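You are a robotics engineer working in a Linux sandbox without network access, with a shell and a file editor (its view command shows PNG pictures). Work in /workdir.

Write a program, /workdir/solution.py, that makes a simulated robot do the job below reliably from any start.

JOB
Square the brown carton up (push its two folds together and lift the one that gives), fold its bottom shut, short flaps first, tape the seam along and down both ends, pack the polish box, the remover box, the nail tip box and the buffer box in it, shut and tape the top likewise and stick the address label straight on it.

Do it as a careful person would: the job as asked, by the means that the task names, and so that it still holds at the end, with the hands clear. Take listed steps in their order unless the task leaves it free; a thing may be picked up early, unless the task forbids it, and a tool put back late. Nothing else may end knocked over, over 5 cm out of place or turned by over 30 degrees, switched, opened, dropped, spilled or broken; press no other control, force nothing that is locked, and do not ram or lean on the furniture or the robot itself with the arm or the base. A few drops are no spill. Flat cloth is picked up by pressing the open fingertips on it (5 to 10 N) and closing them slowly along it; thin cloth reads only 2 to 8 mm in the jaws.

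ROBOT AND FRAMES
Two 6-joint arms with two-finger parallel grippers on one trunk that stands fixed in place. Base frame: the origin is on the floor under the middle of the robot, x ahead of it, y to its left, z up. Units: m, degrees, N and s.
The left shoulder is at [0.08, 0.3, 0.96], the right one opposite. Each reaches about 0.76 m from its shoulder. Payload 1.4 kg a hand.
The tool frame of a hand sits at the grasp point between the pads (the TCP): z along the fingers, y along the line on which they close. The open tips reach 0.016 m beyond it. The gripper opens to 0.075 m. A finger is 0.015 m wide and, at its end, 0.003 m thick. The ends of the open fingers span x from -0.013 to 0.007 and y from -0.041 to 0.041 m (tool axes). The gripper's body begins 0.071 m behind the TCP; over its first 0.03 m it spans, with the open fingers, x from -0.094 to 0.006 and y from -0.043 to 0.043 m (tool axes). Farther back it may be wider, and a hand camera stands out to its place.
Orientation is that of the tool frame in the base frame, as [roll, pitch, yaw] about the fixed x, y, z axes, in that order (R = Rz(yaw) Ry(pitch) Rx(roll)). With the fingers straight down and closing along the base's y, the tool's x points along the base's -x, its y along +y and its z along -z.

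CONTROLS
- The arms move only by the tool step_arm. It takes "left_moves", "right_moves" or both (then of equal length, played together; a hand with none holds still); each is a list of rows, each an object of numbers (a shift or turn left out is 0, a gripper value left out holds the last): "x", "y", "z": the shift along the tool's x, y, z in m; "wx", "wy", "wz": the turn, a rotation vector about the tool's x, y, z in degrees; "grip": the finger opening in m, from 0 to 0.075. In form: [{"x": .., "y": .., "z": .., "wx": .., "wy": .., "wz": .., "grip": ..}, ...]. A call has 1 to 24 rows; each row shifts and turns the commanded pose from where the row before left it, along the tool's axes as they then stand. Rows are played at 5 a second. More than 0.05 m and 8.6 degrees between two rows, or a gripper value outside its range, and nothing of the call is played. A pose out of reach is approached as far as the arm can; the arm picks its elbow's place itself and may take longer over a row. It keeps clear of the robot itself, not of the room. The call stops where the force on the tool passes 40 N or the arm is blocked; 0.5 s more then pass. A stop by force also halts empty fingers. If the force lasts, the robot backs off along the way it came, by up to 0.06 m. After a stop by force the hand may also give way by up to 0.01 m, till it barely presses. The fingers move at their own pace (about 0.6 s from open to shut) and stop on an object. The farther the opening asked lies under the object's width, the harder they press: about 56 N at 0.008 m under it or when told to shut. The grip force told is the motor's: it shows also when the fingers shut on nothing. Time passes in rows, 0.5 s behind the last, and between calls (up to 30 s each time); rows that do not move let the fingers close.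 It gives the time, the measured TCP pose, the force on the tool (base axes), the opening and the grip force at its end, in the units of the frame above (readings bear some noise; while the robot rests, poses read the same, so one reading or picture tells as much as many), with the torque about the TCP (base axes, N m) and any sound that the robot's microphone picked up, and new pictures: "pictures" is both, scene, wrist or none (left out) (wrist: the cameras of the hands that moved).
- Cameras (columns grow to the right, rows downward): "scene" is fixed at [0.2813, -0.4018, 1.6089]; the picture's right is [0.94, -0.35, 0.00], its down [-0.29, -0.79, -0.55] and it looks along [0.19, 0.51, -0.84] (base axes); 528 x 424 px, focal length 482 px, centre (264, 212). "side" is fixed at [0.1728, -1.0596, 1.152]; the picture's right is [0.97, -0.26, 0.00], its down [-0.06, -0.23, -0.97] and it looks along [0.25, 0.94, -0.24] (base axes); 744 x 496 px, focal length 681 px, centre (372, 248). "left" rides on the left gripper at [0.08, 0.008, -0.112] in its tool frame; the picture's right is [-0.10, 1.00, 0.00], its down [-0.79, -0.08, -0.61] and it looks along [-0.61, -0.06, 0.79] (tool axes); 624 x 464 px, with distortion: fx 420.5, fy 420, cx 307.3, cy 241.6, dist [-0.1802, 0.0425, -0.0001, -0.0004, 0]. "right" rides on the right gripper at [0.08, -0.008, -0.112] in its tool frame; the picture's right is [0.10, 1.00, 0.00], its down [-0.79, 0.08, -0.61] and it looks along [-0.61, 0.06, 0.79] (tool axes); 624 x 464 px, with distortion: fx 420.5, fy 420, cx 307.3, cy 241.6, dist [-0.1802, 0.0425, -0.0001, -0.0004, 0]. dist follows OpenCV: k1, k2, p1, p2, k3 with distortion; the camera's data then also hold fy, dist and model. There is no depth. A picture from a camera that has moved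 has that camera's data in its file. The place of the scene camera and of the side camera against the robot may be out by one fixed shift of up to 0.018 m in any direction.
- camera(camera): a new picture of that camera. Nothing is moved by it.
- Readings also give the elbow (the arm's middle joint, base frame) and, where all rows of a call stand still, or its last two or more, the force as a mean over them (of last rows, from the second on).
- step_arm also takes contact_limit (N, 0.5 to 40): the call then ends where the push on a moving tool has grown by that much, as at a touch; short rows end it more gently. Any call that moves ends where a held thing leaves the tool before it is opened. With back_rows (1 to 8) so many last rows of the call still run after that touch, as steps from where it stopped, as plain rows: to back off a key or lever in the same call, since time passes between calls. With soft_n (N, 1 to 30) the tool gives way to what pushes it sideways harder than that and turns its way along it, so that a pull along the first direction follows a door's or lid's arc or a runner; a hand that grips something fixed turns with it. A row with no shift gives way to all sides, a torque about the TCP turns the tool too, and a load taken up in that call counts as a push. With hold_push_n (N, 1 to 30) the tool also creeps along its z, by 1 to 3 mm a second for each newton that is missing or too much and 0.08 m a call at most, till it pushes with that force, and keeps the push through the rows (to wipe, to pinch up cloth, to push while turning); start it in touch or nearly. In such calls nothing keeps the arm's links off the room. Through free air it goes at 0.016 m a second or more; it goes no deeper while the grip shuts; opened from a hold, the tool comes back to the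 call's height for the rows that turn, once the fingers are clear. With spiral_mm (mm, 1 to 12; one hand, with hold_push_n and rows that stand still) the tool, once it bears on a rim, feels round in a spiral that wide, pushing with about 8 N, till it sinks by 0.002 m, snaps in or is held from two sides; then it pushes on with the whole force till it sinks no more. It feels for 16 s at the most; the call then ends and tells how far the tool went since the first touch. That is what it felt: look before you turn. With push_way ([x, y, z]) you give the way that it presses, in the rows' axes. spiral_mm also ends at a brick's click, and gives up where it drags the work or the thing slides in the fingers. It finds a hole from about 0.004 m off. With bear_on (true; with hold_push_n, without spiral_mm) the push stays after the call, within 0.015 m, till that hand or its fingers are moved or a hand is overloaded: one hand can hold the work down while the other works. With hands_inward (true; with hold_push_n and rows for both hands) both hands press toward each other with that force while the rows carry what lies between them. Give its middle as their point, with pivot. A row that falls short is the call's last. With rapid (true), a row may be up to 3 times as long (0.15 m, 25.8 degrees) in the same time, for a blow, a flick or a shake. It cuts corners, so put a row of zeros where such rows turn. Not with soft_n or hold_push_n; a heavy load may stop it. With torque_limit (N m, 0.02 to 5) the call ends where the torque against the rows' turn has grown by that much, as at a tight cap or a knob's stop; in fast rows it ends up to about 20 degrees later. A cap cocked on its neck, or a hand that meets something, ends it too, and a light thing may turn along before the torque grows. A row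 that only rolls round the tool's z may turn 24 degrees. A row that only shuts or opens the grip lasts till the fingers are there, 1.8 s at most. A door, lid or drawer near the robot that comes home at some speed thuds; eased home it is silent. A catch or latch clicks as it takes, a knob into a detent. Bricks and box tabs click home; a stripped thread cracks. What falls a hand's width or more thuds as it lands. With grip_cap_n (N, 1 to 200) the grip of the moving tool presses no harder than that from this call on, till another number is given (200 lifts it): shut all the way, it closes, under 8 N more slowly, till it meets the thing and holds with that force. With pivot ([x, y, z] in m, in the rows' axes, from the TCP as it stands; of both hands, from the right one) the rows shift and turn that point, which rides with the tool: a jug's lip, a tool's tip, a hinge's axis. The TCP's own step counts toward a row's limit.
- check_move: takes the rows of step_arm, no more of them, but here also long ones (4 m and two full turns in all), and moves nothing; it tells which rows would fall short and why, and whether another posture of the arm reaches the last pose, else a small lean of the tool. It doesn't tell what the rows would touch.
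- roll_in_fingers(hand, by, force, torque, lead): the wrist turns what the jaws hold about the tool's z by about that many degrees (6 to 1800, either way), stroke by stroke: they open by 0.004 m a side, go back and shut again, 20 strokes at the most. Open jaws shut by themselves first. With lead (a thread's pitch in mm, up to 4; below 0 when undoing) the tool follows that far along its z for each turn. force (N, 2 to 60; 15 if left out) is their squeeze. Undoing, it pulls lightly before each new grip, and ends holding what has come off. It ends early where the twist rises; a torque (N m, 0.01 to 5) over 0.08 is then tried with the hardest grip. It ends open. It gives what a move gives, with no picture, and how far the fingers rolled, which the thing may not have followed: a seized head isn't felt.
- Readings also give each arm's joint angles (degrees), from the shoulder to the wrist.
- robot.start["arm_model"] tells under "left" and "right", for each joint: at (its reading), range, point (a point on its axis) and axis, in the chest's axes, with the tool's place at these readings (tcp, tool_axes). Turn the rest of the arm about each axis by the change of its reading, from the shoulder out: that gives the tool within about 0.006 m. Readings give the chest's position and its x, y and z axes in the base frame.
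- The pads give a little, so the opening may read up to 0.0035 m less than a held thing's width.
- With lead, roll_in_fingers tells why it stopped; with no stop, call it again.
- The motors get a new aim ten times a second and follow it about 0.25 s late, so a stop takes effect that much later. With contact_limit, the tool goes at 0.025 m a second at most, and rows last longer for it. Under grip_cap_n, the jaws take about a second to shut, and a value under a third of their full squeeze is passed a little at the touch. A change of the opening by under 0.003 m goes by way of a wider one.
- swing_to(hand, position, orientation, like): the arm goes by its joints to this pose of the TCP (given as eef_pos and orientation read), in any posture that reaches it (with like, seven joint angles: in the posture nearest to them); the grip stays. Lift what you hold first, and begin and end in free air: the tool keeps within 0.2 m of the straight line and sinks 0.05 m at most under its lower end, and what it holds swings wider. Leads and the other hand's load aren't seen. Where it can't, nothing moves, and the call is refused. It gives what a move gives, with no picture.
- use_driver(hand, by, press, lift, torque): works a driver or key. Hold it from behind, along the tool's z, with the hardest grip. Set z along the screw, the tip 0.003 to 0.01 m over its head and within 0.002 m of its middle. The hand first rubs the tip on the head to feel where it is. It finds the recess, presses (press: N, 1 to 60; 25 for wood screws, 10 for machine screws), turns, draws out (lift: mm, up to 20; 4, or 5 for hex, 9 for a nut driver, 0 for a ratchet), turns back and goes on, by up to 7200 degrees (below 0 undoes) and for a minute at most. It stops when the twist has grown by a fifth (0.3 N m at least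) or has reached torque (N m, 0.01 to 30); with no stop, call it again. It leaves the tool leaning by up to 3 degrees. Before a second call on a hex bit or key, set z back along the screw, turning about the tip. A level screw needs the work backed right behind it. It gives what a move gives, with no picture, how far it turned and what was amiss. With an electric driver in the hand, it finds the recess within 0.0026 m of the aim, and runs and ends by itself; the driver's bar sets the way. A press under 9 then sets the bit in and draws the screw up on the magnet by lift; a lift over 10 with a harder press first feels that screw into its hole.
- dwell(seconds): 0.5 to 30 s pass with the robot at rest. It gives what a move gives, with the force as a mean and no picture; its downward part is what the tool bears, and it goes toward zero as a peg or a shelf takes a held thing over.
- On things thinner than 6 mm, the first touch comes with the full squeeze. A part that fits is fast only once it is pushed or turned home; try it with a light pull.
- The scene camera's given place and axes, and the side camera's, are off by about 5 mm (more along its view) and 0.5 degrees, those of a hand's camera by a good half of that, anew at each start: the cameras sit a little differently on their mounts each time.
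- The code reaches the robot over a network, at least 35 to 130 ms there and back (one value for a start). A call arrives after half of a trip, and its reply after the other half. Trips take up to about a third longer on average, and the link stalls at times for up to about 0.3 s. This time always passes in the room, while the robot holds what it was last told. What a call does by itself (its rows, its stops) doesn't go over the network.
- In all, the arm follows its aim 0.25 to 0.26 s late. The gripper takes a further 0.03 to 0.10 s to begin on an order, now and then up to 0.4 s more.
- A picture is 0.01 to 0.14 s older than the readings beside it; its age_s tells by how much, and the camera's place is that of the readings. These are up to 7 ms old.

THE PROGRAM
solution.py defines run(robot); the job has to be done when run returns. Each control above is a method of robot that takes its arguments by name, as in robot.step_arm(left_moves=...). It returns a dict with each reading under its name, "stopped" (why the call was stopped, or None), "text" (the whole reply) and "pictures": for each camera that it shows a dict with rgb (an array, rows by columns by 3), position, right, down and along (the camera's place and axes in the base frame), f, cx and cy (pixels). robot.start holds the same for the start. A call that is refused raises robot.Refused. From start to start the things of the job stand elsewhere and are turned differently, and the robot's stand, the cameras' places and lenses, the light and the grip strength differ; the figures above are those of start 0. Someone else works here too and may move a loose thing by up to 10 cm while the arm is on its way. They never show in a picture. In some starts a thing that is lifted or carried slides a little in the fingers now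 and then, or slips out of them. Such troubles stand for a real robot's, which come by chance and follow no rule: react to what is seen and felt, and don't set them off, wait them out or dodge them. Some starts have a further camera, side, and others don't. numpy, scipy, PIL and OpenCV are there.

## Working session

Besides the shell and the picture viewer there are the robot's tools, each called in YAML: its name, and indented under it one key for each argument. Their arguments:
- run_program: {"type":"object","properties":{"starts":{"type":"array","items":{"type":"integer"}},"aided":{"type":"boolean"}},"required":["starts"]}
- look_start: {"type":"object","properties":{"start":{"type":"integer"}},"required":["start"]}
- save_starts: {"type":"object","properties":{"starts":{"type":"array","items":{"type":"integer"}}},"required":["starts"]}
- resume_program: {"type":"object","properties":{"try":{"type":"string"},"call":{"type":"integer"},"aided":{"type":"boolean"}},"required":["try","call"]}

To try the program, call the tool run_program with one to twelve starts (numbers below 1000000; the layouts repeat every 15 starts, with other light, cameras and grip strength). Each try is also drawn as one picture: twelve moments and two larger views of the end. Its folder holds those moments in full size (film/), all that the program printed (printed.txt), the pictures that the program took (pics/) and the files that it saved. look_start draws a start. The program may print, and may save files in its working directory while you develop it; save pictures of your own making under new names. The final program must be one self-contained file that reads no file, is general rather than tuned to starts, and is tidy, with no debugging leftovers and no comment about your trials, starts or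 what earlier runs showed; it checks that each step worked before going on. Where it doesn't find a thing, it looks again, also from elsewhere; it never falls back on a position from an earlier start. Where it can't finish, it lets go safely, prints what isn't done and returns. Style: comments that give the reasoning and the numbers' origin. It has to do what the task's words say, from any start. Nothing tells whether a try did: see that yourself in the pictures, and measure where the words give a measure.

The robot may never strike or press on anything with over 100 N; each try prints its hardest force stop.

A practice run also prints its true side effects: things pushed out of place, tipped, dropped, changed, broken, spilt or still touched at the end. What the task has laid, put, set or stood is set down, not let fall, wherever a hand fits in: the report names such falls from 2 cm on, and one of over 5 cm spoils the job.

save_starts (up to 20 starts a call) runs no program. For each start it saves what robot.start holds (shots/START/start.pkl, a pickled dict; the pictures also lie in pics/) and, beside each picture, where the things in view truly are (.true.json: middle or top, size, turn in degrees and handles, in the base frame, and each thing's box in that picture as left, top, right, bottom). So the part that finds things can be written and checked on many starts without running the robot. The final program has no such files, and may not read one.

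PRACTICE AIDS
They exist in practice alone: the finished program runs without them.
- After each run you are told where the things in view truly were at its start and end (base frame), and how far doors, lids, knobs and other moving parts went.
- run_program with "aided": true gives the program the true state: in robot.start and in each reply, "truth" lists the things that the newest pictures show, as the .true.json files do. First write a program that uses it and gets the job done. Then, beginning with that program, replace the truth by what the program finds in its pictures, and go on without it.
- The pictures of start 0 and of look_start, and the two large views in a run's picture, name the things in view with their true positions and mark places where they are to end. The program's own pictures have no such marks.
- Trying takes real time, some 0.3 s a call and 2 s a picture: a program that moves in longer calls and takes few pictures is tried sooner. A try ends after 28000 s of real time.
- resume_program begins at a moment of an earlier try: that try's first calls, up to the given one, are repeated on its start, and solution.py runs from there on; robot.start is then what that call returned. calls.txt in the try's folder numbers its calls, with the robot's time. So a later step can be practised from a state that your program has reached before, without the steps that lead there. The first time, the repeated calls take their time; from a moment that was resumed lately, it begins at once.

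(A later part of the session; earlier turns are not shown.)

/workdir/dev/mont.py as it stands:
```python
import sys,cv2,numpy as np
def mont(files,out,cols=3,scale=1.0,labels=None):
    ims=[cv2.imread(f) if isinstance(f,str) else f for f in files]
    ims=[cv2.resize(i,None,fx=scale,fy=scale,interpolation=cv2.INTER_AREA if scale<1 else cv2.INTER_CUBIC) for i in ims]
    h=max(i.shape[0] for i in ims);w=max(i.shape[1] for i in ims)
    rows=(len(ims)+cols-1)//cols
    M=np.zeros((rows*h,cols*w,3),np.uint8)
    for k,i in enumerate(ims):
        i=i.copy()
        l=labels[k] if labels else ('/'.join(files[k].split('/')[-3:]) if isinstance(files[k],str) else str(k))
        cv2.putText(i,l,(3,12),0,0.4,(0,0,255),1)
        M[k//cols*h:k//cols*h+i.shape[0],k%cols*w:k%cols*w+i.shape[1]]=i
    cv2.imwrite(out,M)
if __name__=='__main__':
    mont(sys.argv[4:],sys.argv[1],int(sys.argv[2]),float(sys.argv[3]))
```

View /workdir/v/a.png

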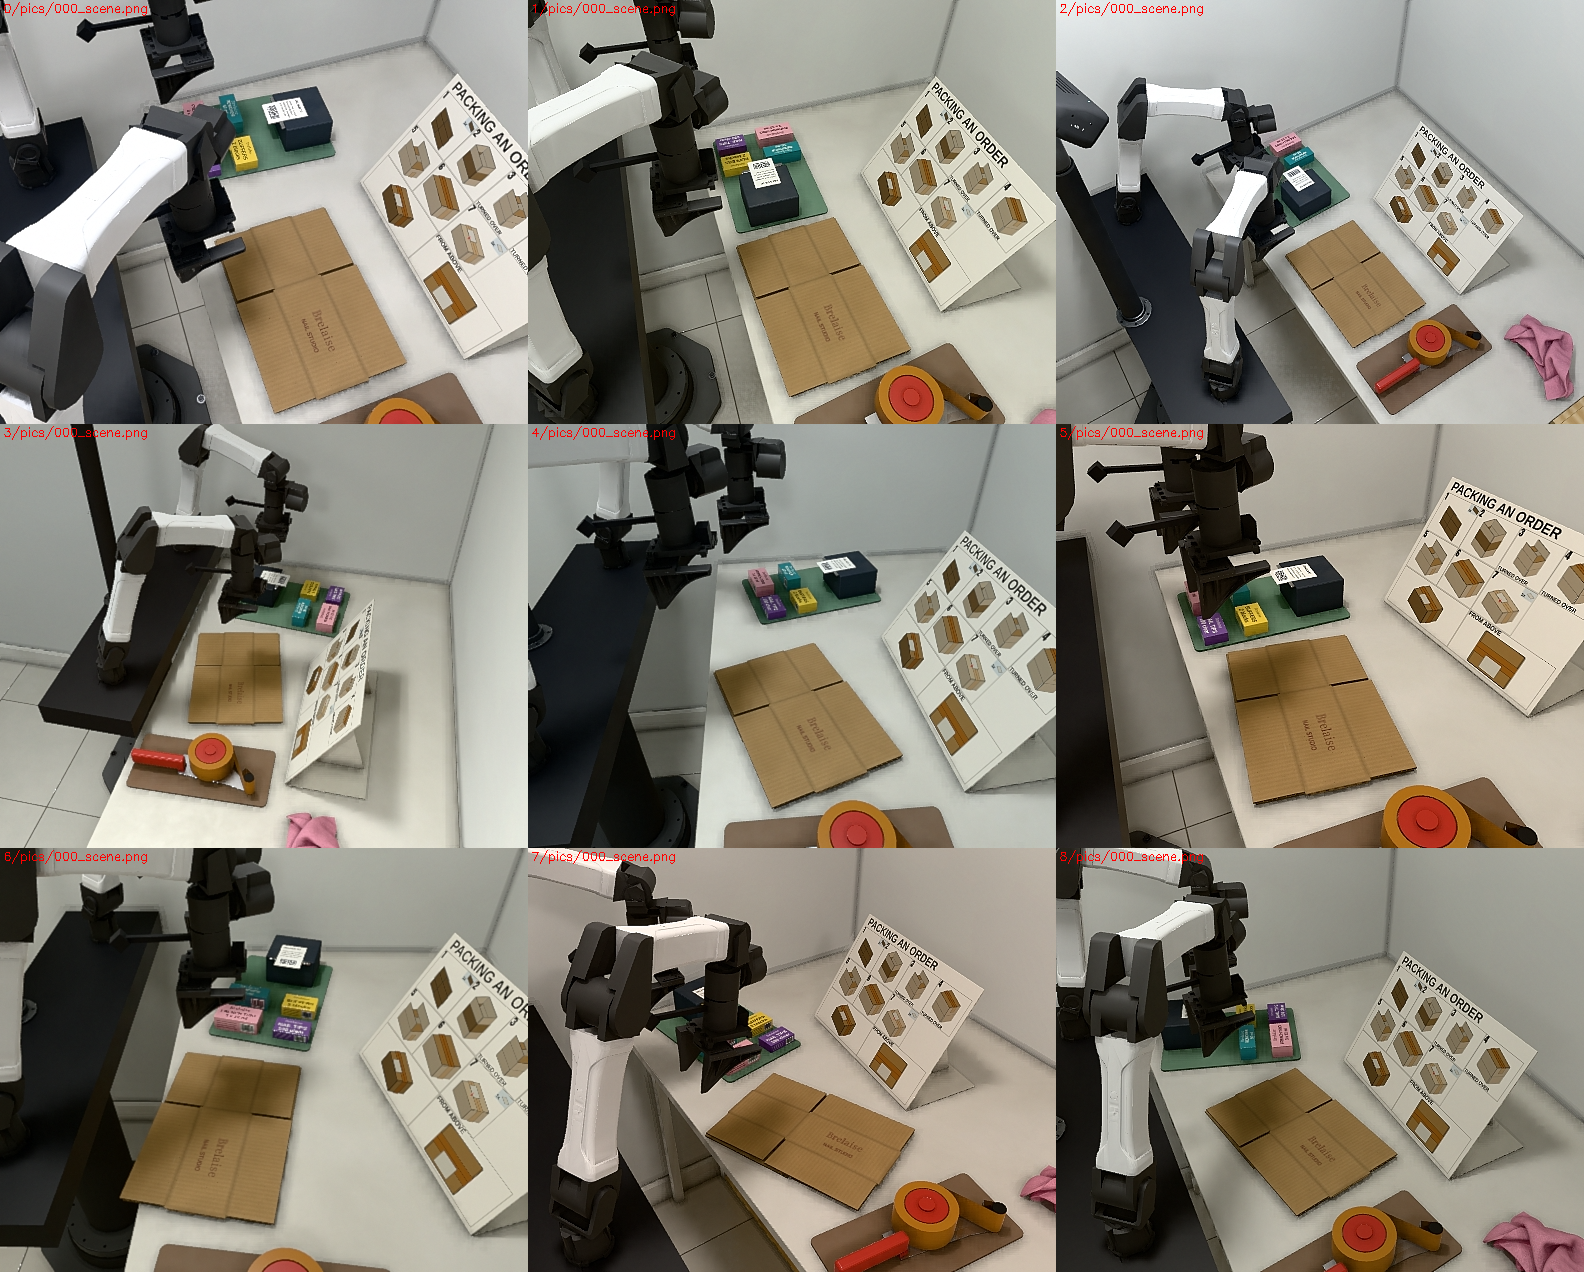

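View /workdir/v/b.png

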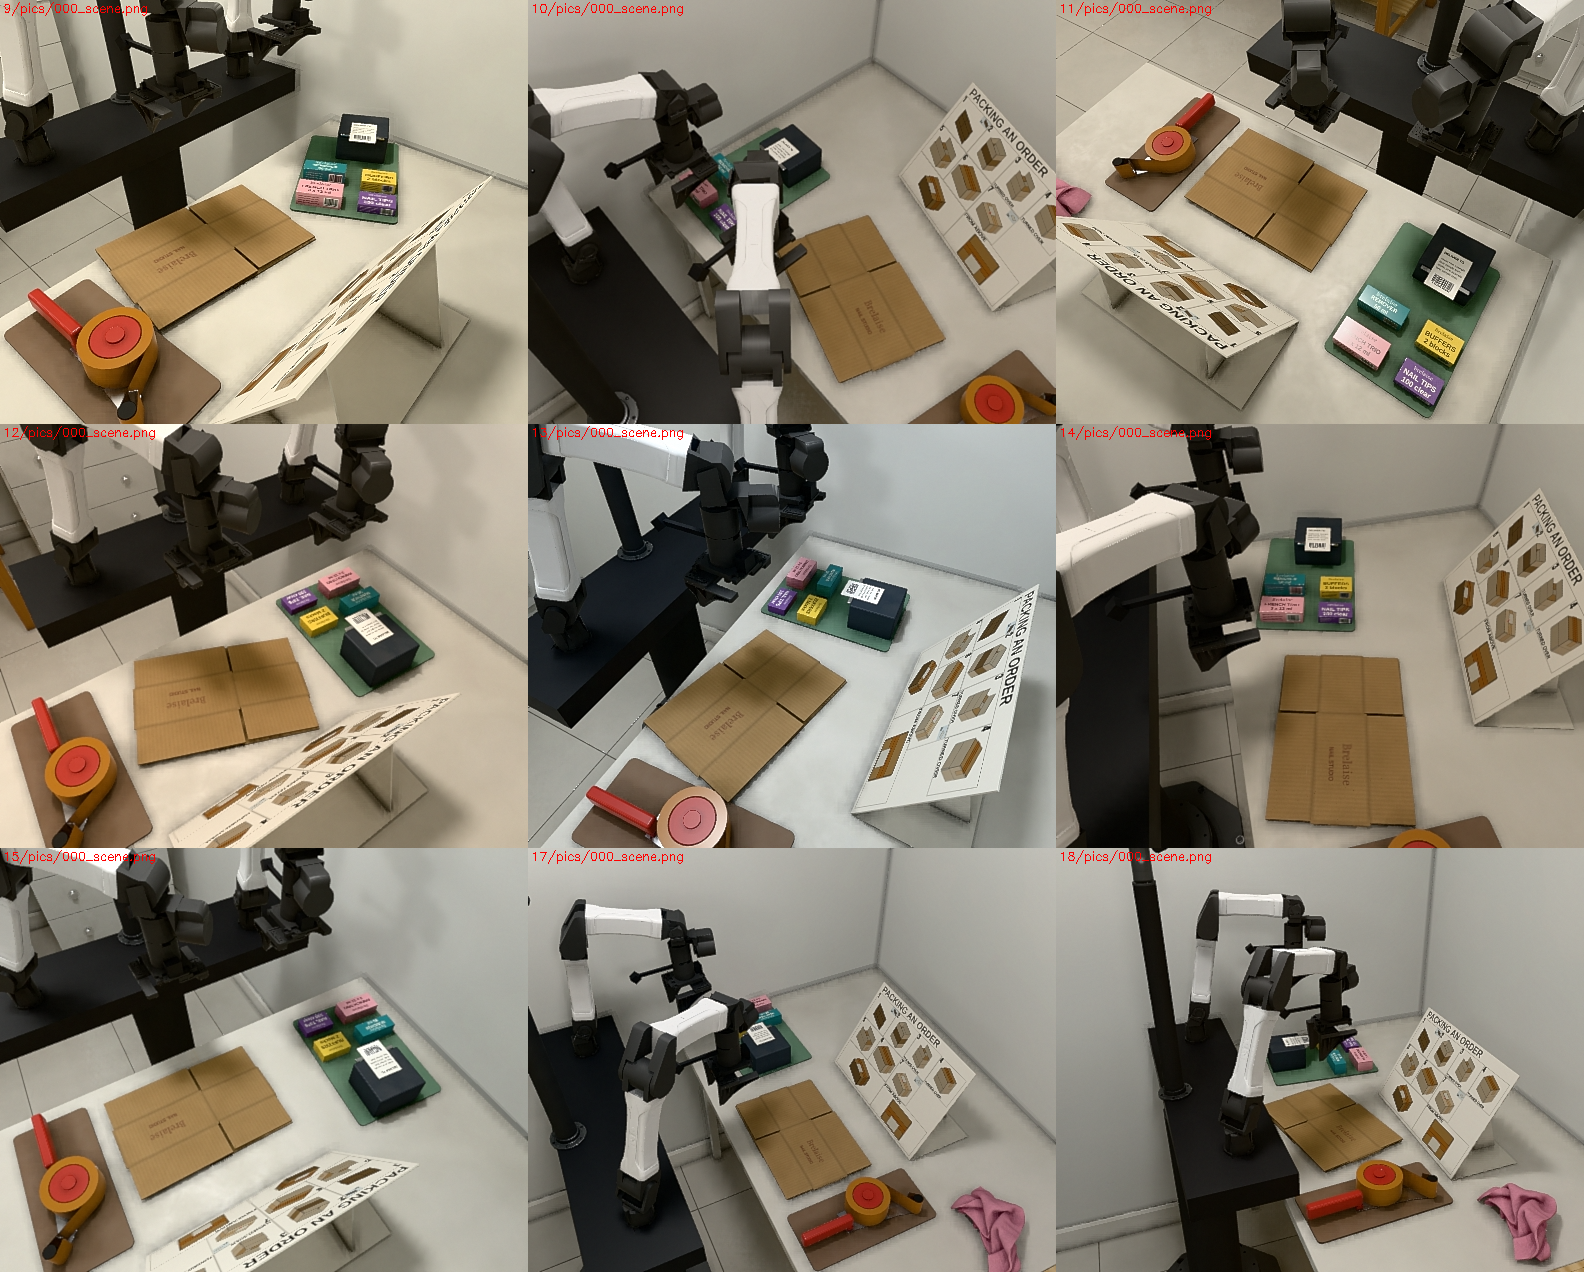

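View /workdir/v/c.png

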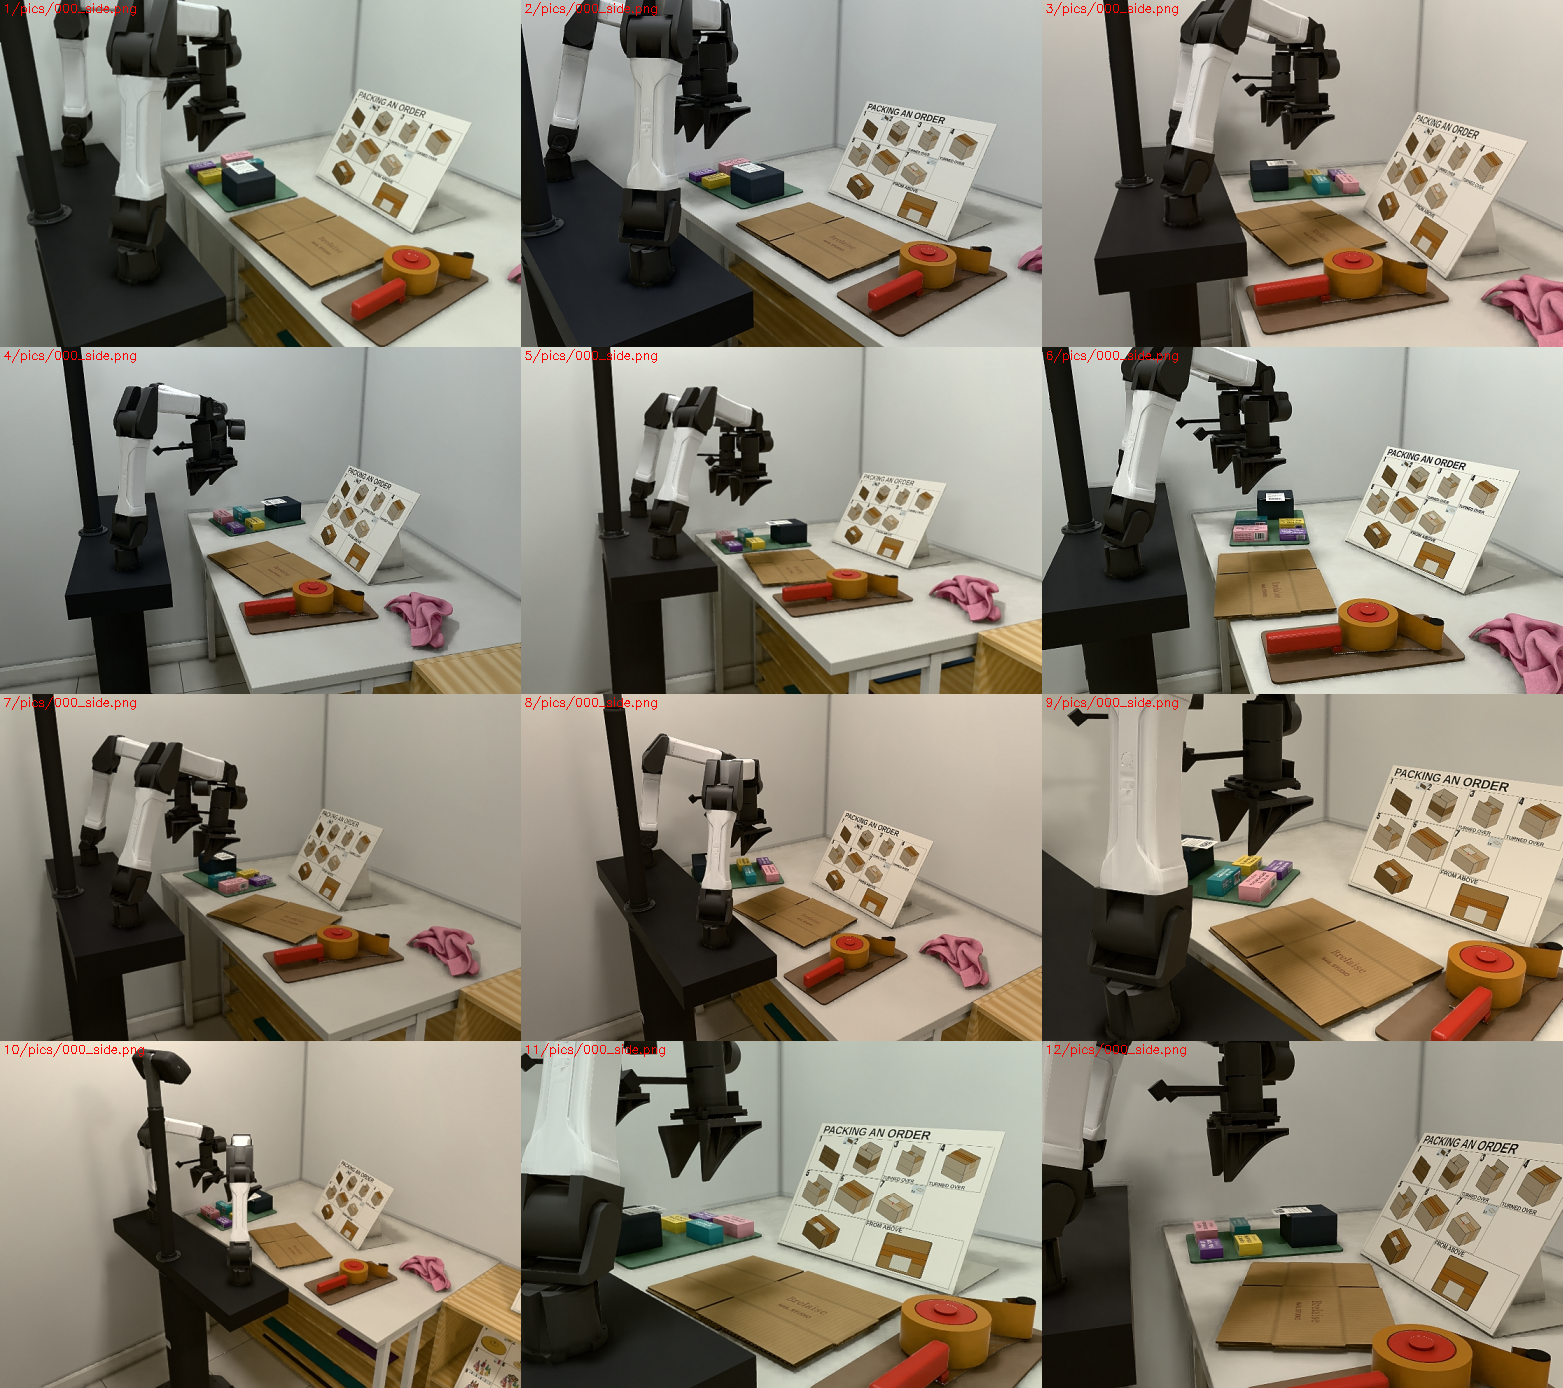

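```bash
cd /workdir; cat > dev/crop.py <<'E'
import sys,cv2
f,x0,y0,x1,y1,s,out=sys.argv[1:8]
i=cv2.imread(f)[int(y0):int(y1),int(x0):int(x1)]
cv2.imwrite(out,cv2.resize(i,None,fx=float(s),fy=float(s),interpolation=cv2.INTER_CUBIC))
E
python3 dev/crop.py shots/9/pics/000_side.png 420 80 744 400 3 v/a.png; python3 dev/crop.py shots/12/pics/000_scene.png 0 250 160 424 5 v/b.png;  python3 dev/crop.py shots/11/pics/000_scene.png 40 80 200 220 5 v/c.png; python3 dev/mont.py v/d.png 2 1 v/b.png v/c.png; grep -l -i "tape" shots/*/pics/*.true.json | head; python3 -c "
import json,glob
N={}
for f in glob.glob('shots/*/pics/*.true.json'):
    for t in json.load(open(f))['things']:
        N.setdefault(t['name'],(f,t))
for n in N: print(n, N[n] if 'flap' not in n and 'box' not in n and 'wall' not in n else '')
"
```

```text
brown carton ('shots/3/pics/000_side.true.json', {'name': 'brown carton', 'centre': [0.328, -0.053, 0.742], 'size': [0.21, 0.096, 0.004], 'yaw': -78.0, 'tilt': 0, 'foot_top_z': [0.74, 0.743]})
polish box 
brown carton inside ('shots/3/pics/000_side.true.json', {'name': 'brown carton inside', 'top': [0.287, -0.062, 0.818], 'size': [0.198, 0.138], 'yaw': -78.0})
remover box 
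nail tip box 
buffer box 
address label ('shots/3/pics/000_side.true.json', {'name': 'address label', 'centre': [0.377, 0.245, 0.821], 'size': [0.06, 0.09, 0.0], 'yaw': 85.0, 'tilt': 0, 'foot_top_z': [0.82, 0.822], 'box': [321, 229, 364, 237]})
label feeder ('shots/3/pics/000_side.true.json', {'name': 'label feeder', 'centre': [0.339, 0.248, 0.783], 'size': [0.12, 0.118, 0.075], 'yaw': 85.0, 'tilt': 0, 'foot_top_z': [0.746, 0.821], 'box': [297, 227, 355, 275]})
brown carton left wall 
brown carton back wall 
brown carton front bottom flap 
brown carton left bottom flap 
brown carton back bottom flap 
green work board ('shots/3/pics/000_side.true.json', {'name': 'green work board', 'centre': [0.443, 0.219, 0.743], 'size': [0.23, 0.34, 0.006], 'yaw': 85.0, 'tilt': 0, 'foot_top_z': [0.74, 0.746], 'box': [295, 250, 462, 289]})
brown carton front top flap 
brown carton left top flap 
brown carton right bottom flap 
brown carton right wall 
brown carton back top flap 
```

View /workdir/v/a.png

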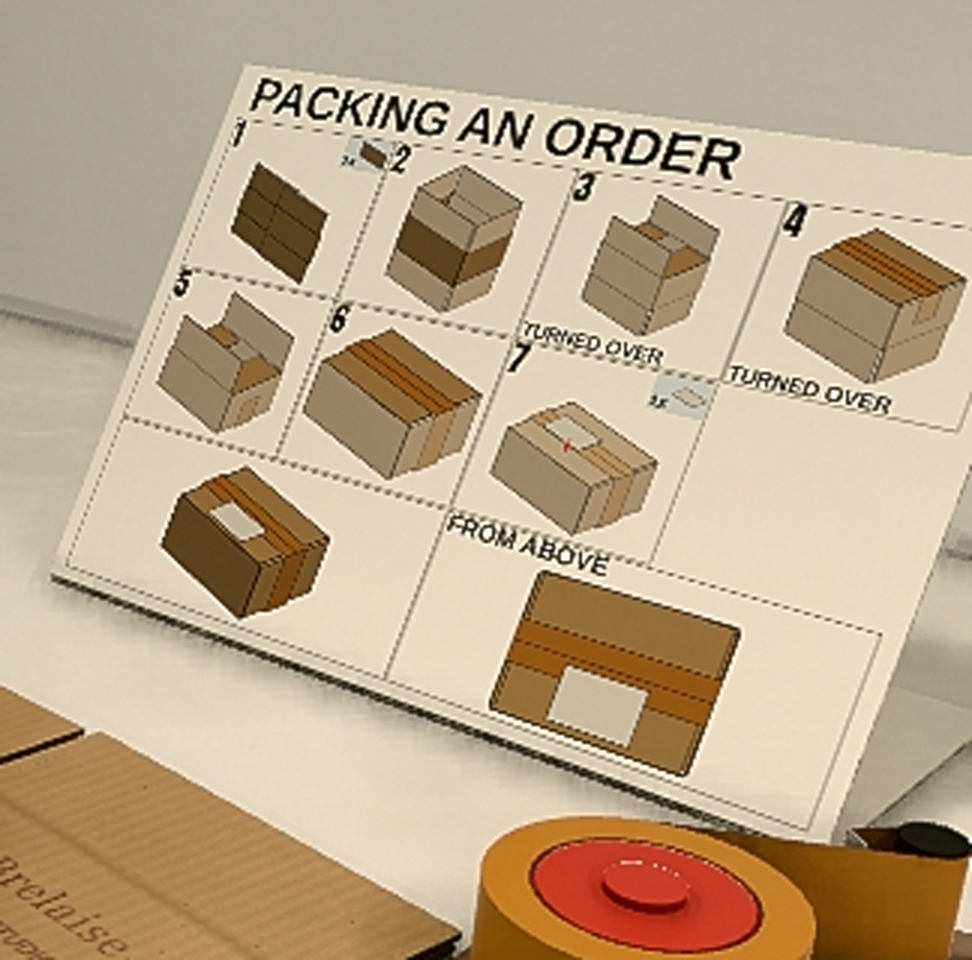

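View /workdir/v/d.png

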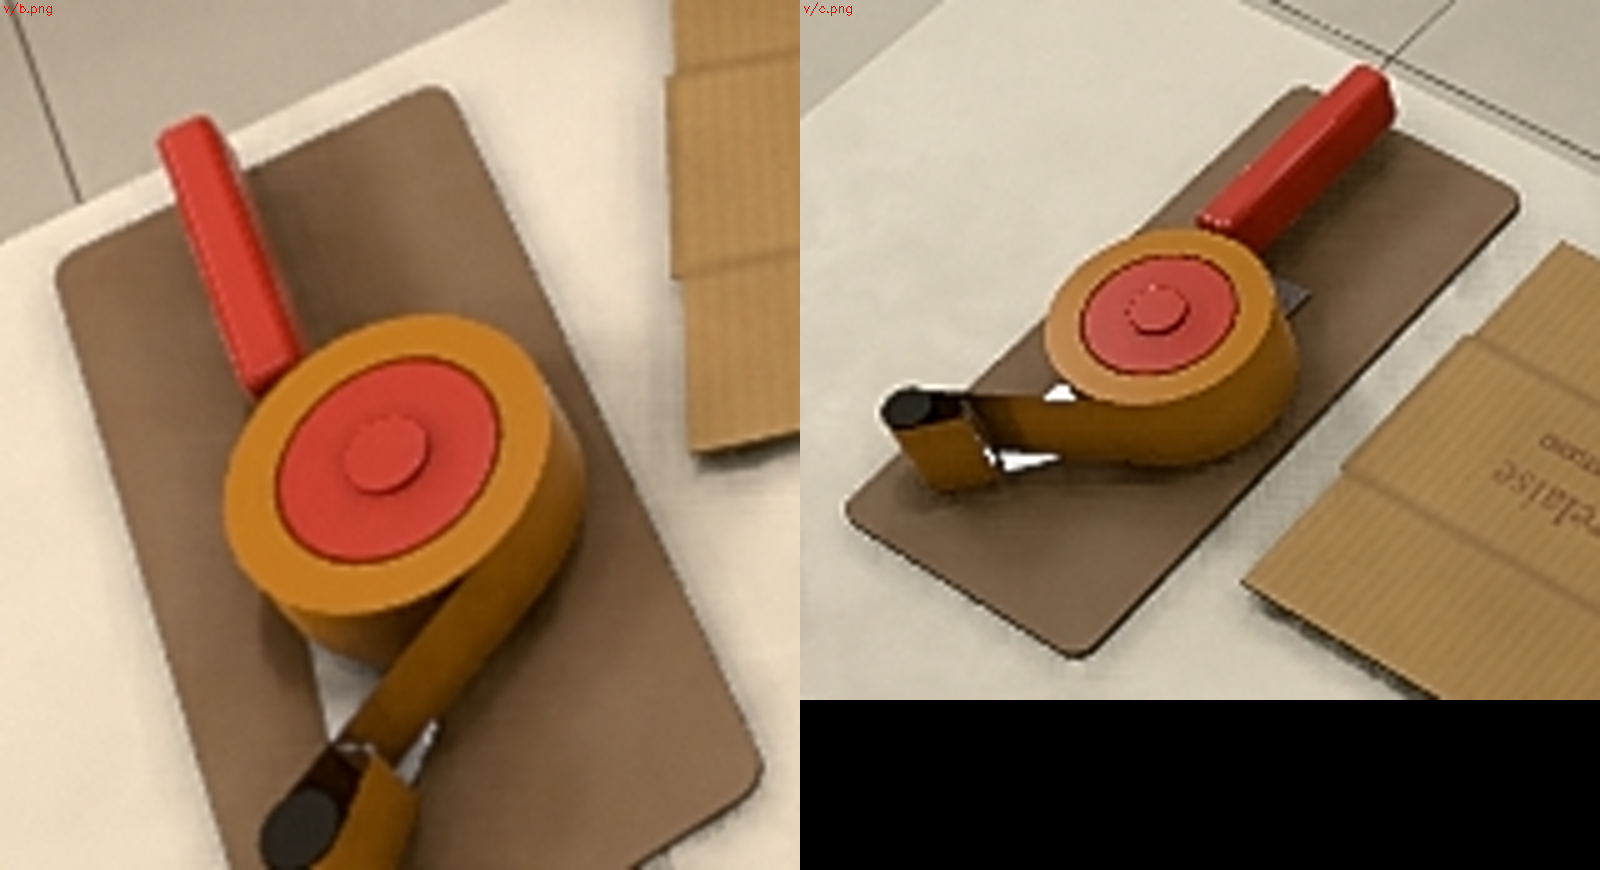

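```bash
cd /workdir; cat > dev/base.py <<'E'
import math
import numpy as np
import cv2
from scipy.spatial.transform import Rotation as Rot

TABLE = 0.74
UP = np.array([0.0, 0.0, 1.0])
HANDS = ("left", "right")

def vec(*a):
    return np.array(a, float)

def unit(v):
    v = np.asarray(v, float)
    return v / np.linalg.norm(v)

def turn(axis, deg):
    return Rot.from_rotvec(unit(axis) * math.radians(deg)).as_matrix()

def pose(p, R=np.eye(3)):
    T = np.eye(4)
    T[:3, :3] = R
    T[:3, 3] = p
    return T

def inv(T):
    return pose(-T[:3, :3].T @ T[:3, 3], T[:3, :3].T)

def apply(T, p):
    return np.asarray(p, float) @ T[:3, :3].T + T[:3, 3]

def frame_zy(z, y):
    z = unit(z); y = unit(np.asarray(y, float) - z * np.dot(y, z))
    return np.column_stack([np.cross(y, z), y, z])

def frame_zx(z, x):
    z = unit(z); x = unit(np.asarray(x, float) - z * np.dot(x, z))
    return np.column_stack([x, np.cross(z, x), z])

def angle_between(A, B):
    return math.degrees(np.linalg.norm(Rot.from_matrix(A[:3, :3].T @ B[:3, :3]).as_rotvec()))

def blend(A, B, s):
    w = Rot.from_matrix(A[:3, :3].T @ B[:3, :3]).as_rotvec()
    return pose(A[:3, 3] + s * (B[:3, 3] - A[:3, 3]), A[:3, :3] @ Rot.from_rotvec(w * s).as_matrix())

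def wrap(a):
    return (a + 180.0) % 360.0 - 180.0

UPPER, FORE, FORE_BEND, WRIST_LINK = 0.264, 0.2523, 13.75, 0.074
WRIST_IN_TOOL = vec(-0.044, 0.0, -0.1662)
LIMITS = np.array([[-148, 173], [-88, 118], [2, 175], [-88, 88], [2, 178], [-118, 118]], float)

def joints_for(hand, T):
    """Joint angles (deg) or None where the wrist is out of reach."""
    s = 1.0 if hand == "left" else -1.0
    w = apply(T, WRIST_IN_TOOL) - vec(0.06, 0.3 * s, 0.96)
    a = math.atan2(w[1], w[0])
    e, n = vec(math.cos(a), math.sin(a), 0), vec(-math.sin(a), math.cos(a), 0)
    x, y, z = T[:3, 0], T[:3, 1], T[:3, 2]
    dip = math.atan2(-z[2], z @ e)
    side = math.asin(max(-1, min(1, z @ n)))
    r = w @ e - 0.02 - WRIST_LINK * math.cos(dip)
    h = w[2] + WRIST_LINK * math.sin(dip)
    d2 = r * r + h * h
    c = (d2 - UPPER ** 2 - FORE ** 2) / (2 * UPPER * FORE)
    if abs(c) > 1:
        return None
    bend = math.acos(c)
    q2 = math.atan2(r, h) - math.atan2(FORE * math.sin(bend), UPPER + FORE * c)
    q2, q3 = math.degrees(q2), math.degrees(bend) + FORE_BEND
    q4 = wrap(math.degrees(dip) + 90 - q2 - q3)
    x0 = -math.sin(dip) * e - math.cos(dip) * UP
    roll = math.degrees(math.atan2(np.cross(x0, x) @ z, x0 @ x))
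    return vec(-s * math.degrees(a), q2, q3, q4, 90 + s * math.degrees(side), -s * roll)

def read_pose(r, hand):
    return pose(r[hand + "_eef_pos"], Rot.from_euler("xyz", r[hand + "_orientation"], degrees=True).as_matrix())
E
python3 -c "
import sys,pickle; sys.path.insert(0,'dev')
from base import *
np.set_printoptions(precision=2,suppress=True)
for s in (0,1,5):
  st=pickle.load(open(f'shots/{s}/start.pkl','rb'))
  for h in HANDS: print(joints_for(h,read_pose(st,h)), st[h+'_joint angles'])
  for c,p in st['pictures'].items(): print(c,p['f'],p['cx'],p['cy'],p.get('dist'), apply(inv(read_pose(st,c)),p['position']) if c in HANDS else '')
"

```

```text
[ 0.23  8.73 87.73 83.55 90.3   0.23] [0.3, 8.8, 0.0, 87.6, 83.6, 90.3, 0.2]
[47.24 23.31 80.09 76.45 89.86 47.04] [47.2, 23.3, 0.0, 80.1, 76.4, 89.8, 47.1]
scene 481.6 264.0 212.0 None 
right 420.5 307.3 241.6 [-0.18  0.04 -0.   -0.    0.  ] [ 0.08 -0.01 -0.11]
left 420.5 307.3 241.6 [-0.18  0.04 -0.   -0.    0.  ] [ 0.08  0.01 -0.11]
side 681.4 372.0 248.0 None 
[24.6   5.47 87.54 86.96 89.69 24.4 ] [24.6, 5.5, 0.0, 87.5, 87.0, 89.7, 24.4]
[41.21 11.44 86.27 82.16 89.85 41.11] [41.2, 11.5, 0.0, 86.2, 82.1, 89.9, 41.1]
scene 432.7 264.0 212.0 None 
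right 420.5 307.3 241.6 [-0.18  0.04 -0.   -0.    0.  ] [ 0.08 -0.01 -0.11]
left 420.5 307.3 241.6 [-0.18  0.04 -0.   -0.    0.  ] [ 0.08  0.01 -0.11]
side 681.4 372.0 248.0 None 
[29.55 13.2  93.76 72.75 89.7  29.45] [29.5, 13.2, 0.0, 93.7, 72.8, 89.7, 29.5]
[35.06 22.99 80.75 76.06 89.89 34.96] [35.1, 23.0, 0.0, 80.8, 76.1, 89.8, 35.0]
scene 496.5 264.0 212.0 None 
right 420.5 307.3 241.6 [-0.18  0.04 -0.   -0.    0.  ] [ 0.08 -0.01 -0.11]
left 420.5 307.3 241.6 [-0.18  0.04 -0.   -0.    0.  ] [ 0.08  0.01 -0.11]
side 681.4 372.0 248.0 None 
```

```bash
cd /workdir; cat > dev/cam.py <<'E'

class Shot:
    def __init__(self, pic):
        self.rgb = np.asarray(pic["rgb"]) if "rgb" in pic else None
        R = np.column_stack([pic["right"], pic["down"], pic["along"]]).astype(float)
        self.T = pose(pic["position"], Rot.from_matrix(R).as_matrix())
        self.f = vec(pic["f"], pic.get("fy", pic["f"]))
        self.c = vec(pic["cx"], pic["cy"])
        d = pic.get("dist")
        self.dist = np.zeros(5) if d is None else np.asarray(d, float)

    def project(self, P):
        q = apply(inv(self.T), P)
        x, y = q[..., 0] / q[..., 2], q[..., 1] / q[..., 2]
        k1, k2, p1, p2, k3 = self.dist
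        r2 = x * x + y * y
        g = 1 + r2 * (k1 + r2 * (k2 + r2 * k3))
        u = x * g + 2 * p1 * x * y + p2 * (r2 + 2 * x * x)
        v = y * g + p1 * (r2 + 2 * y * y) + 2 * p2 * x * y
        return np.stack([u, v], -1) * self.f + self.c

    def rays(self, px):
        px = np.asarray(px, float)
        K = np.array([[self.f[0], 0, self.c[0]], [0, self.f[1], self.c[1]], [0, 0, 1]])
        n = cv2.undistortPointsIter(px.reshape(-1, 1, 2), K, self.dist, None, None, (3, 20, 1e-6)).reshape(-1, 2)
        d = np.column_stack([n, np.ones(len(n))]) @ self.T[:3, :3].T
        return (d / np.linalg.norm(d, axis=1, keepdims=True)).reshape(px.shape[:-1] + (3,))

    def on_level(self, px, z):
        d, o = self.rays(px), self.T[:3, 3]
        return o + d * ((z - o[2]) / d[..., 2:3])
E
python3 -c "
import sys,pickle
exec(open('dev/base.py').read()+open('dev/cam.py').read())
np.set_printoptions(precision=4,suppress=True)
st=pickle.load(open('shots/0/start.pkl','rb'))
S=Shot(st['pictures']['side'])
print(S.on_level([[505,368],[595,362]],0.80), S.on_level([[358,405],[462,395]],0.79), S.on_level([[340,405],[365,475],[645,435]],0.745), S.on_level([[480,280],[585,372],[705,362]],0.74),S.on_level([[252,250],[335,490]],0.74))
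for h in HANDS:
  print(inv(read_pose(st,h))@Shot(st['pictures'][h]).T)
st=pickle.load(open('shots/7/start.pkl','rb'))
for h in HANDS:
  print(inv(read_pose(st,h))@Shot(st['pictures'][h]).T)
"

```

```text
[[ 0.5403 -0.3313  0.8   ]
 [ 0.6607 -0.3438  0.8   ]] [[ 0.3419 -0.3624  0.79  ]
 [ 0.4671 -0.3692  0.79  ]] [[ 0.3404 -0.2697  0.745 ]
 [ 0.3318 -0.4339  0.745 ]
 [ 0.6725 -0.4376  0.745 ]] [[ 0.7529  0.2258  0.74  ]
 [ 0.7093 -0.2502  0.74  ]
 [ 0.9041 -0.2645  0.74  ]] [[ 0.3086  0.6177  0.74  ]
 [ 0.2968 -0.445   0.74  ]]
[[-0.0976 -0.7874 -0.6087  0.0795]
 [ 0.9952 -0.0773 -0.0595  0.0085]
 [-0.0002 -0.6116  0.7912 -0.1117]
 [ 0.      0.      0.      1.    ]]
[[ 0.0972 -0.7873 -0.6089  0.0806]
 [ 0.9953  0.0766  0.0599 -0.008 ]
 [-0.0005 -0.6118  0.791  -0.1113]
 [ 0.      0.      0.      1.    ]]
[[-0.0957 -0.7876 -0.6087  0.0806]
 [ 0.9954 -0.0751 -0.0594  0.0072]
 [ 0.0011 -0.6116  0.7911 -0.1116]
 [ 0.      0.      0.      1.    ]]
[[ 0.0994 -0.7871 -0.6088  0.0796]
 [ 0.995   0.0788  0.0606 -0.008 ]
 [ 0.0002 -0.6118  0.791  -0.1113]
 [ 0.      0.      0.      1.    ]]
```

```bash
cd /workdir; cat > dev/bot0.py <<'E'

import pickle, json
np.set_printoptions(precision=4, suppress=True, linewidth=200)
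def hand_axes(yaw, dip, roll=0.0):
    """Fingers point along heading yaw, dip degrees below level; roll about the fingers."""
    return turn(UP, yaw) @ turn((0, 1, 0), 90 + dip) @ turn(UP, roll)

class Bot:
    def __init__(self, robot):
        self.robot = robot
        self.r = robot.start
        self.n = 0
        self.log = []
    def T(self, h):
        return read_pose(self.r, h)
    def rows(self, A, B, n):
        out = []
        prev = A
        for i in range(1, n + 1):
            cur = blend(A, B, i / n)
            d = inv(prev) @ cur
            w = Rot.from_matrix(d[:3, :3]).as_rotvec(degrees=True)
            out.append(dict(x=d[0, 3], y=d[1, 3], z=d[2, 3], wx=w[0], wy=w[1], wz=w[2]))
            prev = cur
        return out
    def go(self, left=None, right=None, step=0.03, deg=7, grip=None, hold=0, **kw):
        goal = {h: T for h, T in (("left", left), ("right", right)) if T is not None}
        while True:
            n = max(max(1, math.ceil(np.linalg.norm(T[:3, 3] - self.T(h)[:3, 3]) / step), math.ceil(angle_between(T, self.T(h)) / deg)) for h, T in goal.items())
            args = {}
            for h, T in goal.items():
                rows = (self.rows(self.T(h), T, n) + [{} for _ in range(hold)])[:24]
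                if grip is not None:
                    g = grip[h] if isinstance(grip, dict) else grip
                    rows[0]["grip"] = g
                args[h + "_moves"] = [{k: float(v) for k, v in r.items()} for r in rows]
            self.r = self.robot.step_arm(**args, **kw)
            if n + hold <= 24 or self.r["stopped"]:
                break
        for h, T in goal.items():
            M = self.T(h)
            print("go", h, "t=%.1f" % self.r["time"], "goal", T[:3, 3], "err mm", np.round((M[:3, 3] - T[:3, 3]) * 1000, 1), "ang %.1f" % angle_between(M, T), "F", self.r[h + "_ft_force"], "w", self.r[h + "_gripper_width"], "q", self.r[h + "_joint angles"], self.r["stopped"])
        return self.r
    def snap(self, cam, name):
        r = self.robot.camera(camera=cam)
        p = r["pictures"][cam]
        pickle.dump(dict(pic=p, truth=r.get("truth"), read={k: v for k, v in self.r.items() if k != "pictures"}), open("s_%s_%s.pkl" % (name, cam), "wb"))
        return r
E
cat > dev/e1.py <<'E'

def run(robot):
    b = Bot(robot)
    # does the commanded pose persist?
    for i in range(3):
        b.r = robot.step_arm(right_moves=[{}, {}])
        print(b.T("right")[:3, 3])
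    print(b.r["text"])
    print([k for k in b.r])
    views = [(0.40, -0.35, 0.93, 0, 90, 0), (0.50, -0.35, 0.88, 0, 90, 0), (0.56, -0.35, 0.85, 0, 80, 0), (0.58, -0.26, 0.86, 0, 75, 80), (0.58, -0.44, 0.86, 0, 75, -80),
             (0.45, -0.48, 0.86, 0, 90, -90), (0.45, -0.22, 0.86, 0, 90, 90), (0.60, -0.05, 0.85, 15, 55, 0)]
    for i, (x, y, z, yaw, dip, roll) in enumerate(views):
        T = pose((x, y, z), hand_axes(yaw, dip, roll))
        print(joints_for("right", T))
        b.go(right=T)
        if i == 0:
            for k in range(3):
                b.r = robot.step_arm(right_moves=[{}, {}])
                print(b.T("right")[:3, 3])
            for k in range(3):
                b.r = robot.step_arm(right_moves=[{"z": -0.001}])
                print(b.T("right")[:3, 3])
            for k in range(3):
                b.go(right=T)
        r = b.snap("right", "v%d" % i)
        print([t["name"] for t in r["truth"]] if isinstance(r["truth"], list) else r["truth"])
    print(r["text"])
    print(r["truth"])
E
cat dev/base.py dev/cam.py dev/bot0.py dev/e1.py > solution.py
```

```text
(no output)
```

run_program:
  starts: [0]
  aided: true

```text
start 0: the program ran to its end; ended at 36 s after 29 calls; force stops 0; side effects: none; picture: runs/002_start0/film.png
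truly, at the start (base frame, m): brown carton middle [0.474, 0.01, 0.742], turned -90.0 degrees; polish box middle [0.404, 0.431, 0.763], turned -95.0 degrees; brown carton inside top [0.432, 0.01, 0.818], turned -90.0 degrees; remover box middle [0.486, 0.424, 0.765], turned -95.0 degrees; nail tip box middle [0.394, 0.309, 0.757], turned -95.0 degrees; buffer box middle [0.476, 0.302, 0.759], turned -95.0 degrees; address label middle [0.59, 0.341, 0.821], turned -95.0 degrees; brown carton front bottom flap middle [0.388, 0.01, 0.742], turned to 0.0 degrees (shut 90.0, open 0.0); brown carton left bottom flap middle [0.392, 0.04, 0.748], turned to 0.0 degrees (shut 90.0, open 0.0); brown carton back bottom flap middle [0.388, -0.14, 0.751], turned to 0.0 degrees (shut 90.0, open 0.0); brown carton right bottom flap middle [0.392, -0.17, 0.744], turned to -0.0 degrees (shut 90.0, open 0.0); brown carton left wall middle [0.474, 0.04, 0.748], turned to 2.0 degrees (shut 90.0, open 0.0); brown carton back wall middle [0.475, -0.14, 0.751], turned to 178.0 degrees (shut 90.0, open 0.0); brown carton right wall middle [0.475, -0.17, 0.744], turned to 2.0 degrees (shut 90.0, open 0.0); green work board middle [0.524, 0.366, 0.743], turned -95.0 degrees; brown carton left top flap middle [0.557, 0.04, 0.748], turned to 0.0 degrees (shut 90.0, open 0.0)
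truly, at the end (base frame, m): brown carton middle [0.474, 0.01, 0.742], turned -90.0 degrees; polish box middle [0.404, 0.431, 0.763], turned -95.0 degrees; brown carton inside top [0.432, 0.01, 0.818], turned -90.0 degrees; remover box middle [0.486, 0.424, 0.765], turned -95.0 degrees; nail tip box middle [0.394, 0.309, 0.757], turned -95.0 degrees; buffer box middle [0.476, 0.302, 0.759], turned -95.0 degrees; address label middle [0.59, 0.341, 0.821], turned -95.0 degrees; brown carton front top flap middle [0.561, 0.01, 0.742], turned to 0.0 degrees (shut 90.0, open 0.0); brown carton back top flap middle [0.561, -0.14, 0.751], turned to 0.0 degrees (shut 90.0, open 0.0); brown carton left top flap middle [0.557, 0.04, 0.748], turned to 0.0 degrees (shut 90.0, open 0.0); brown carton back wall middle [0.475, -0.14, 0.751], turned to 178.0 degrees (shut 90.0, open 0.0); brown carton left wall middle [0.474, 0.04, 0.748], turned to 2.0 degrees (shut 90.0, open 0.0); leaflet middle [0.795, -0.06, 0.873], turned -90.0 degrees; brown carton right wall middle [0.475, -0.17, 0.744], turned to 2.0 degrees (shut 90.0, open 0.0); brown carton front bottom flap middle [0.388, 0.01, 0.742], turned to 0.0 degrees (shut 90.0, open 0.0); brown carton left bottom flap middle [0.392, 0.04, 0.748], turned to 0.0 degrees (shut 90.0, open 0.0)
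truly, parts that move: brown carton front bottom flap turns from 90 (shut) to 0 (open) degrees: 0 at the start, 0 to 0 on the way, 0 at the end; brown carton left bottom flap turns from 90 (shut) to 0 (open) degrees: 0 at the start, 0 to 0 on the way, 0 at the end; brown carton back bottom flap turns from 90 (shut) to 0 (open) degrees: 0 at the start, 0 to 0 on the way, 0 at the end; brown carton right bottom flap turns from 90 (shut) to 0 (open) degrees: -0 at the start, -0 to -0 on the way, -0 at the end; brown carton left wall turns from 90 (shut) to 0 (open) degrees: 2 at the start, 2 to 2 on the way, 2 at the end; brown carton back wall turns from 90 (shut) to 0 (open) degrees: 178 at the start, 178 to 178 on the way, 178 at the end; brown carton right wall turns from 90 (shut) to 0 (open) degrees: 2 at the start, 2 to 2 on the way, 2 at the end; brown carton left top flap turns from 90 (shut) to 0 (open) degrees: 0 at the start, 0 to 0 on the way, 0 at the end
_top_z': [0.746, 0.78]}, {'name': 'brown carton inside', 'top': [0.432, 0.01, 0.818], 'size': [0.198, 0.138], 'yaw': -90.0}, {'name': 'remover box', 'centre': [0.486, 0.424, 0.765], 'size': [0.096, 0.038, 0.038], 'yaw': -95.0, 'tilt': 0, 'foot_top_z': [0.746, 0.784]}, {'name': 'nail tip box', 'centre': [0.394, 0.309, 0.757], 'size': [0.078, 0.048, 0.022], 'yaw': -95.0, 'tilt': 0, 'foot_top_z': [0.746, 0.768]}, {'name': 'buffer box', 'centre': [0.476, 0.302, 0.759], 'size': [0.076, 0.05, 0.027], 'yaw': -95.0, 'tilt': 0, 'foot_top_z': [0.746, 0.773]}, {'name': 'address label', 'centre': [0.59, 0.341, 0.821], 'size': [0.06, 0.09, 0.0], 'yaw': -95.0, 'tilt': 0, 'foot_top_z': [0.82, 0.822]}, {'name': 'brown carton front top flap', 'centre': [0.561, 0.01, 0.742], 'handles': [[0.591, 0.01, 0.742]], 'moves': 'turns',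 'axis': [0.0, -1.0, 0.0], 'pivot': [0.523, 0.01, 0.742], 'now': 0.0, 'shut_open': [90.0, 0.0]}, {'name': 'brown carton back top flap', 'centre': [0.561, -0.14, 0.751], 'handles': [[0.591, -0.14, 0.751]], 'moves': 'turns', 'axis': [0.0, 1.0, 0.0], 'pivot': [0.523, -0.14, 0.751], 'now': 0.0, 'shut_open': [90.0, 0.0]}, {'name': 'brown carton left top flap', 'centre': [0.557, 0.04, 0.748], 'handles': [[0.587, 0.04, 0.748]], 'moves': 'turns', 'axis': [0.0, 1.0, -0.03], 'pivot': [0.519, 0.04, 0.748], 'now': 0.0, 'shut_open': [90.0, 0.0]}, {'name': 'brown carton back wall', 'centre': [0.475, -0.14, 0.751], 'moves': 'turns', 'axis': [-1.0, 0.0, 0.0], 'pivot': [0.475, -0.245, 0.749], 'now': 178.0, 'shut_open': [90.0, 0.0]}, {'name': 'brown carton left wall', 'centre': [0.474, 0.04, 0.748], 'moves': 'turns', 'axis': [-1.0, 0.0, 0.0], 'pivot': [0.475, -0.035, 0.749], 'now': 2.0, 'shut_open': [90.0, 0.0]}, {'name': 'leaflet', 'centre': [0.795, -0.06, 0.873], 'size': [0.42, 0.193, 0.265], 'yaw': -90.0, 'tilt': 0, 'foot_top_z': [0.74, 1.005]}, {'name': 'brown carton right wall', 'centre': [0.475, -0.17, 0.744], 'moves': 'turns', 'axis': [-1.0, 0.0, 0.0], 'pivot': [0.475, -0.095, 0.743], 'now': 2.0, 'shut_open': [90.0, 0.0]}, {'name': 'brown carton front bottom flap', 'centre': [0.388, 0.01, 0.742], 'handles': [[0.358, 0.044, 0.742]], 'moves': 'turns', 'axis': [0.0, 1.0, 0.0], 'pivot': [0.426, 0.01, 0.742], 'now': 0.0, 'shut_open': [90.0, 0.0]}, {'name': 'brown carton left bottom flap', 'centre': [0.392, 0.04, 0.748], 'handles': [[0.362, 0.016, 0.749]], 'moves': 'turns', 'axis': [0.0, -1.0, 0.03], 'pivot': [0.43, 0.04, 0.748], 'now': 0.0, 'shut_open': [90.0, 0.0]}]
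```

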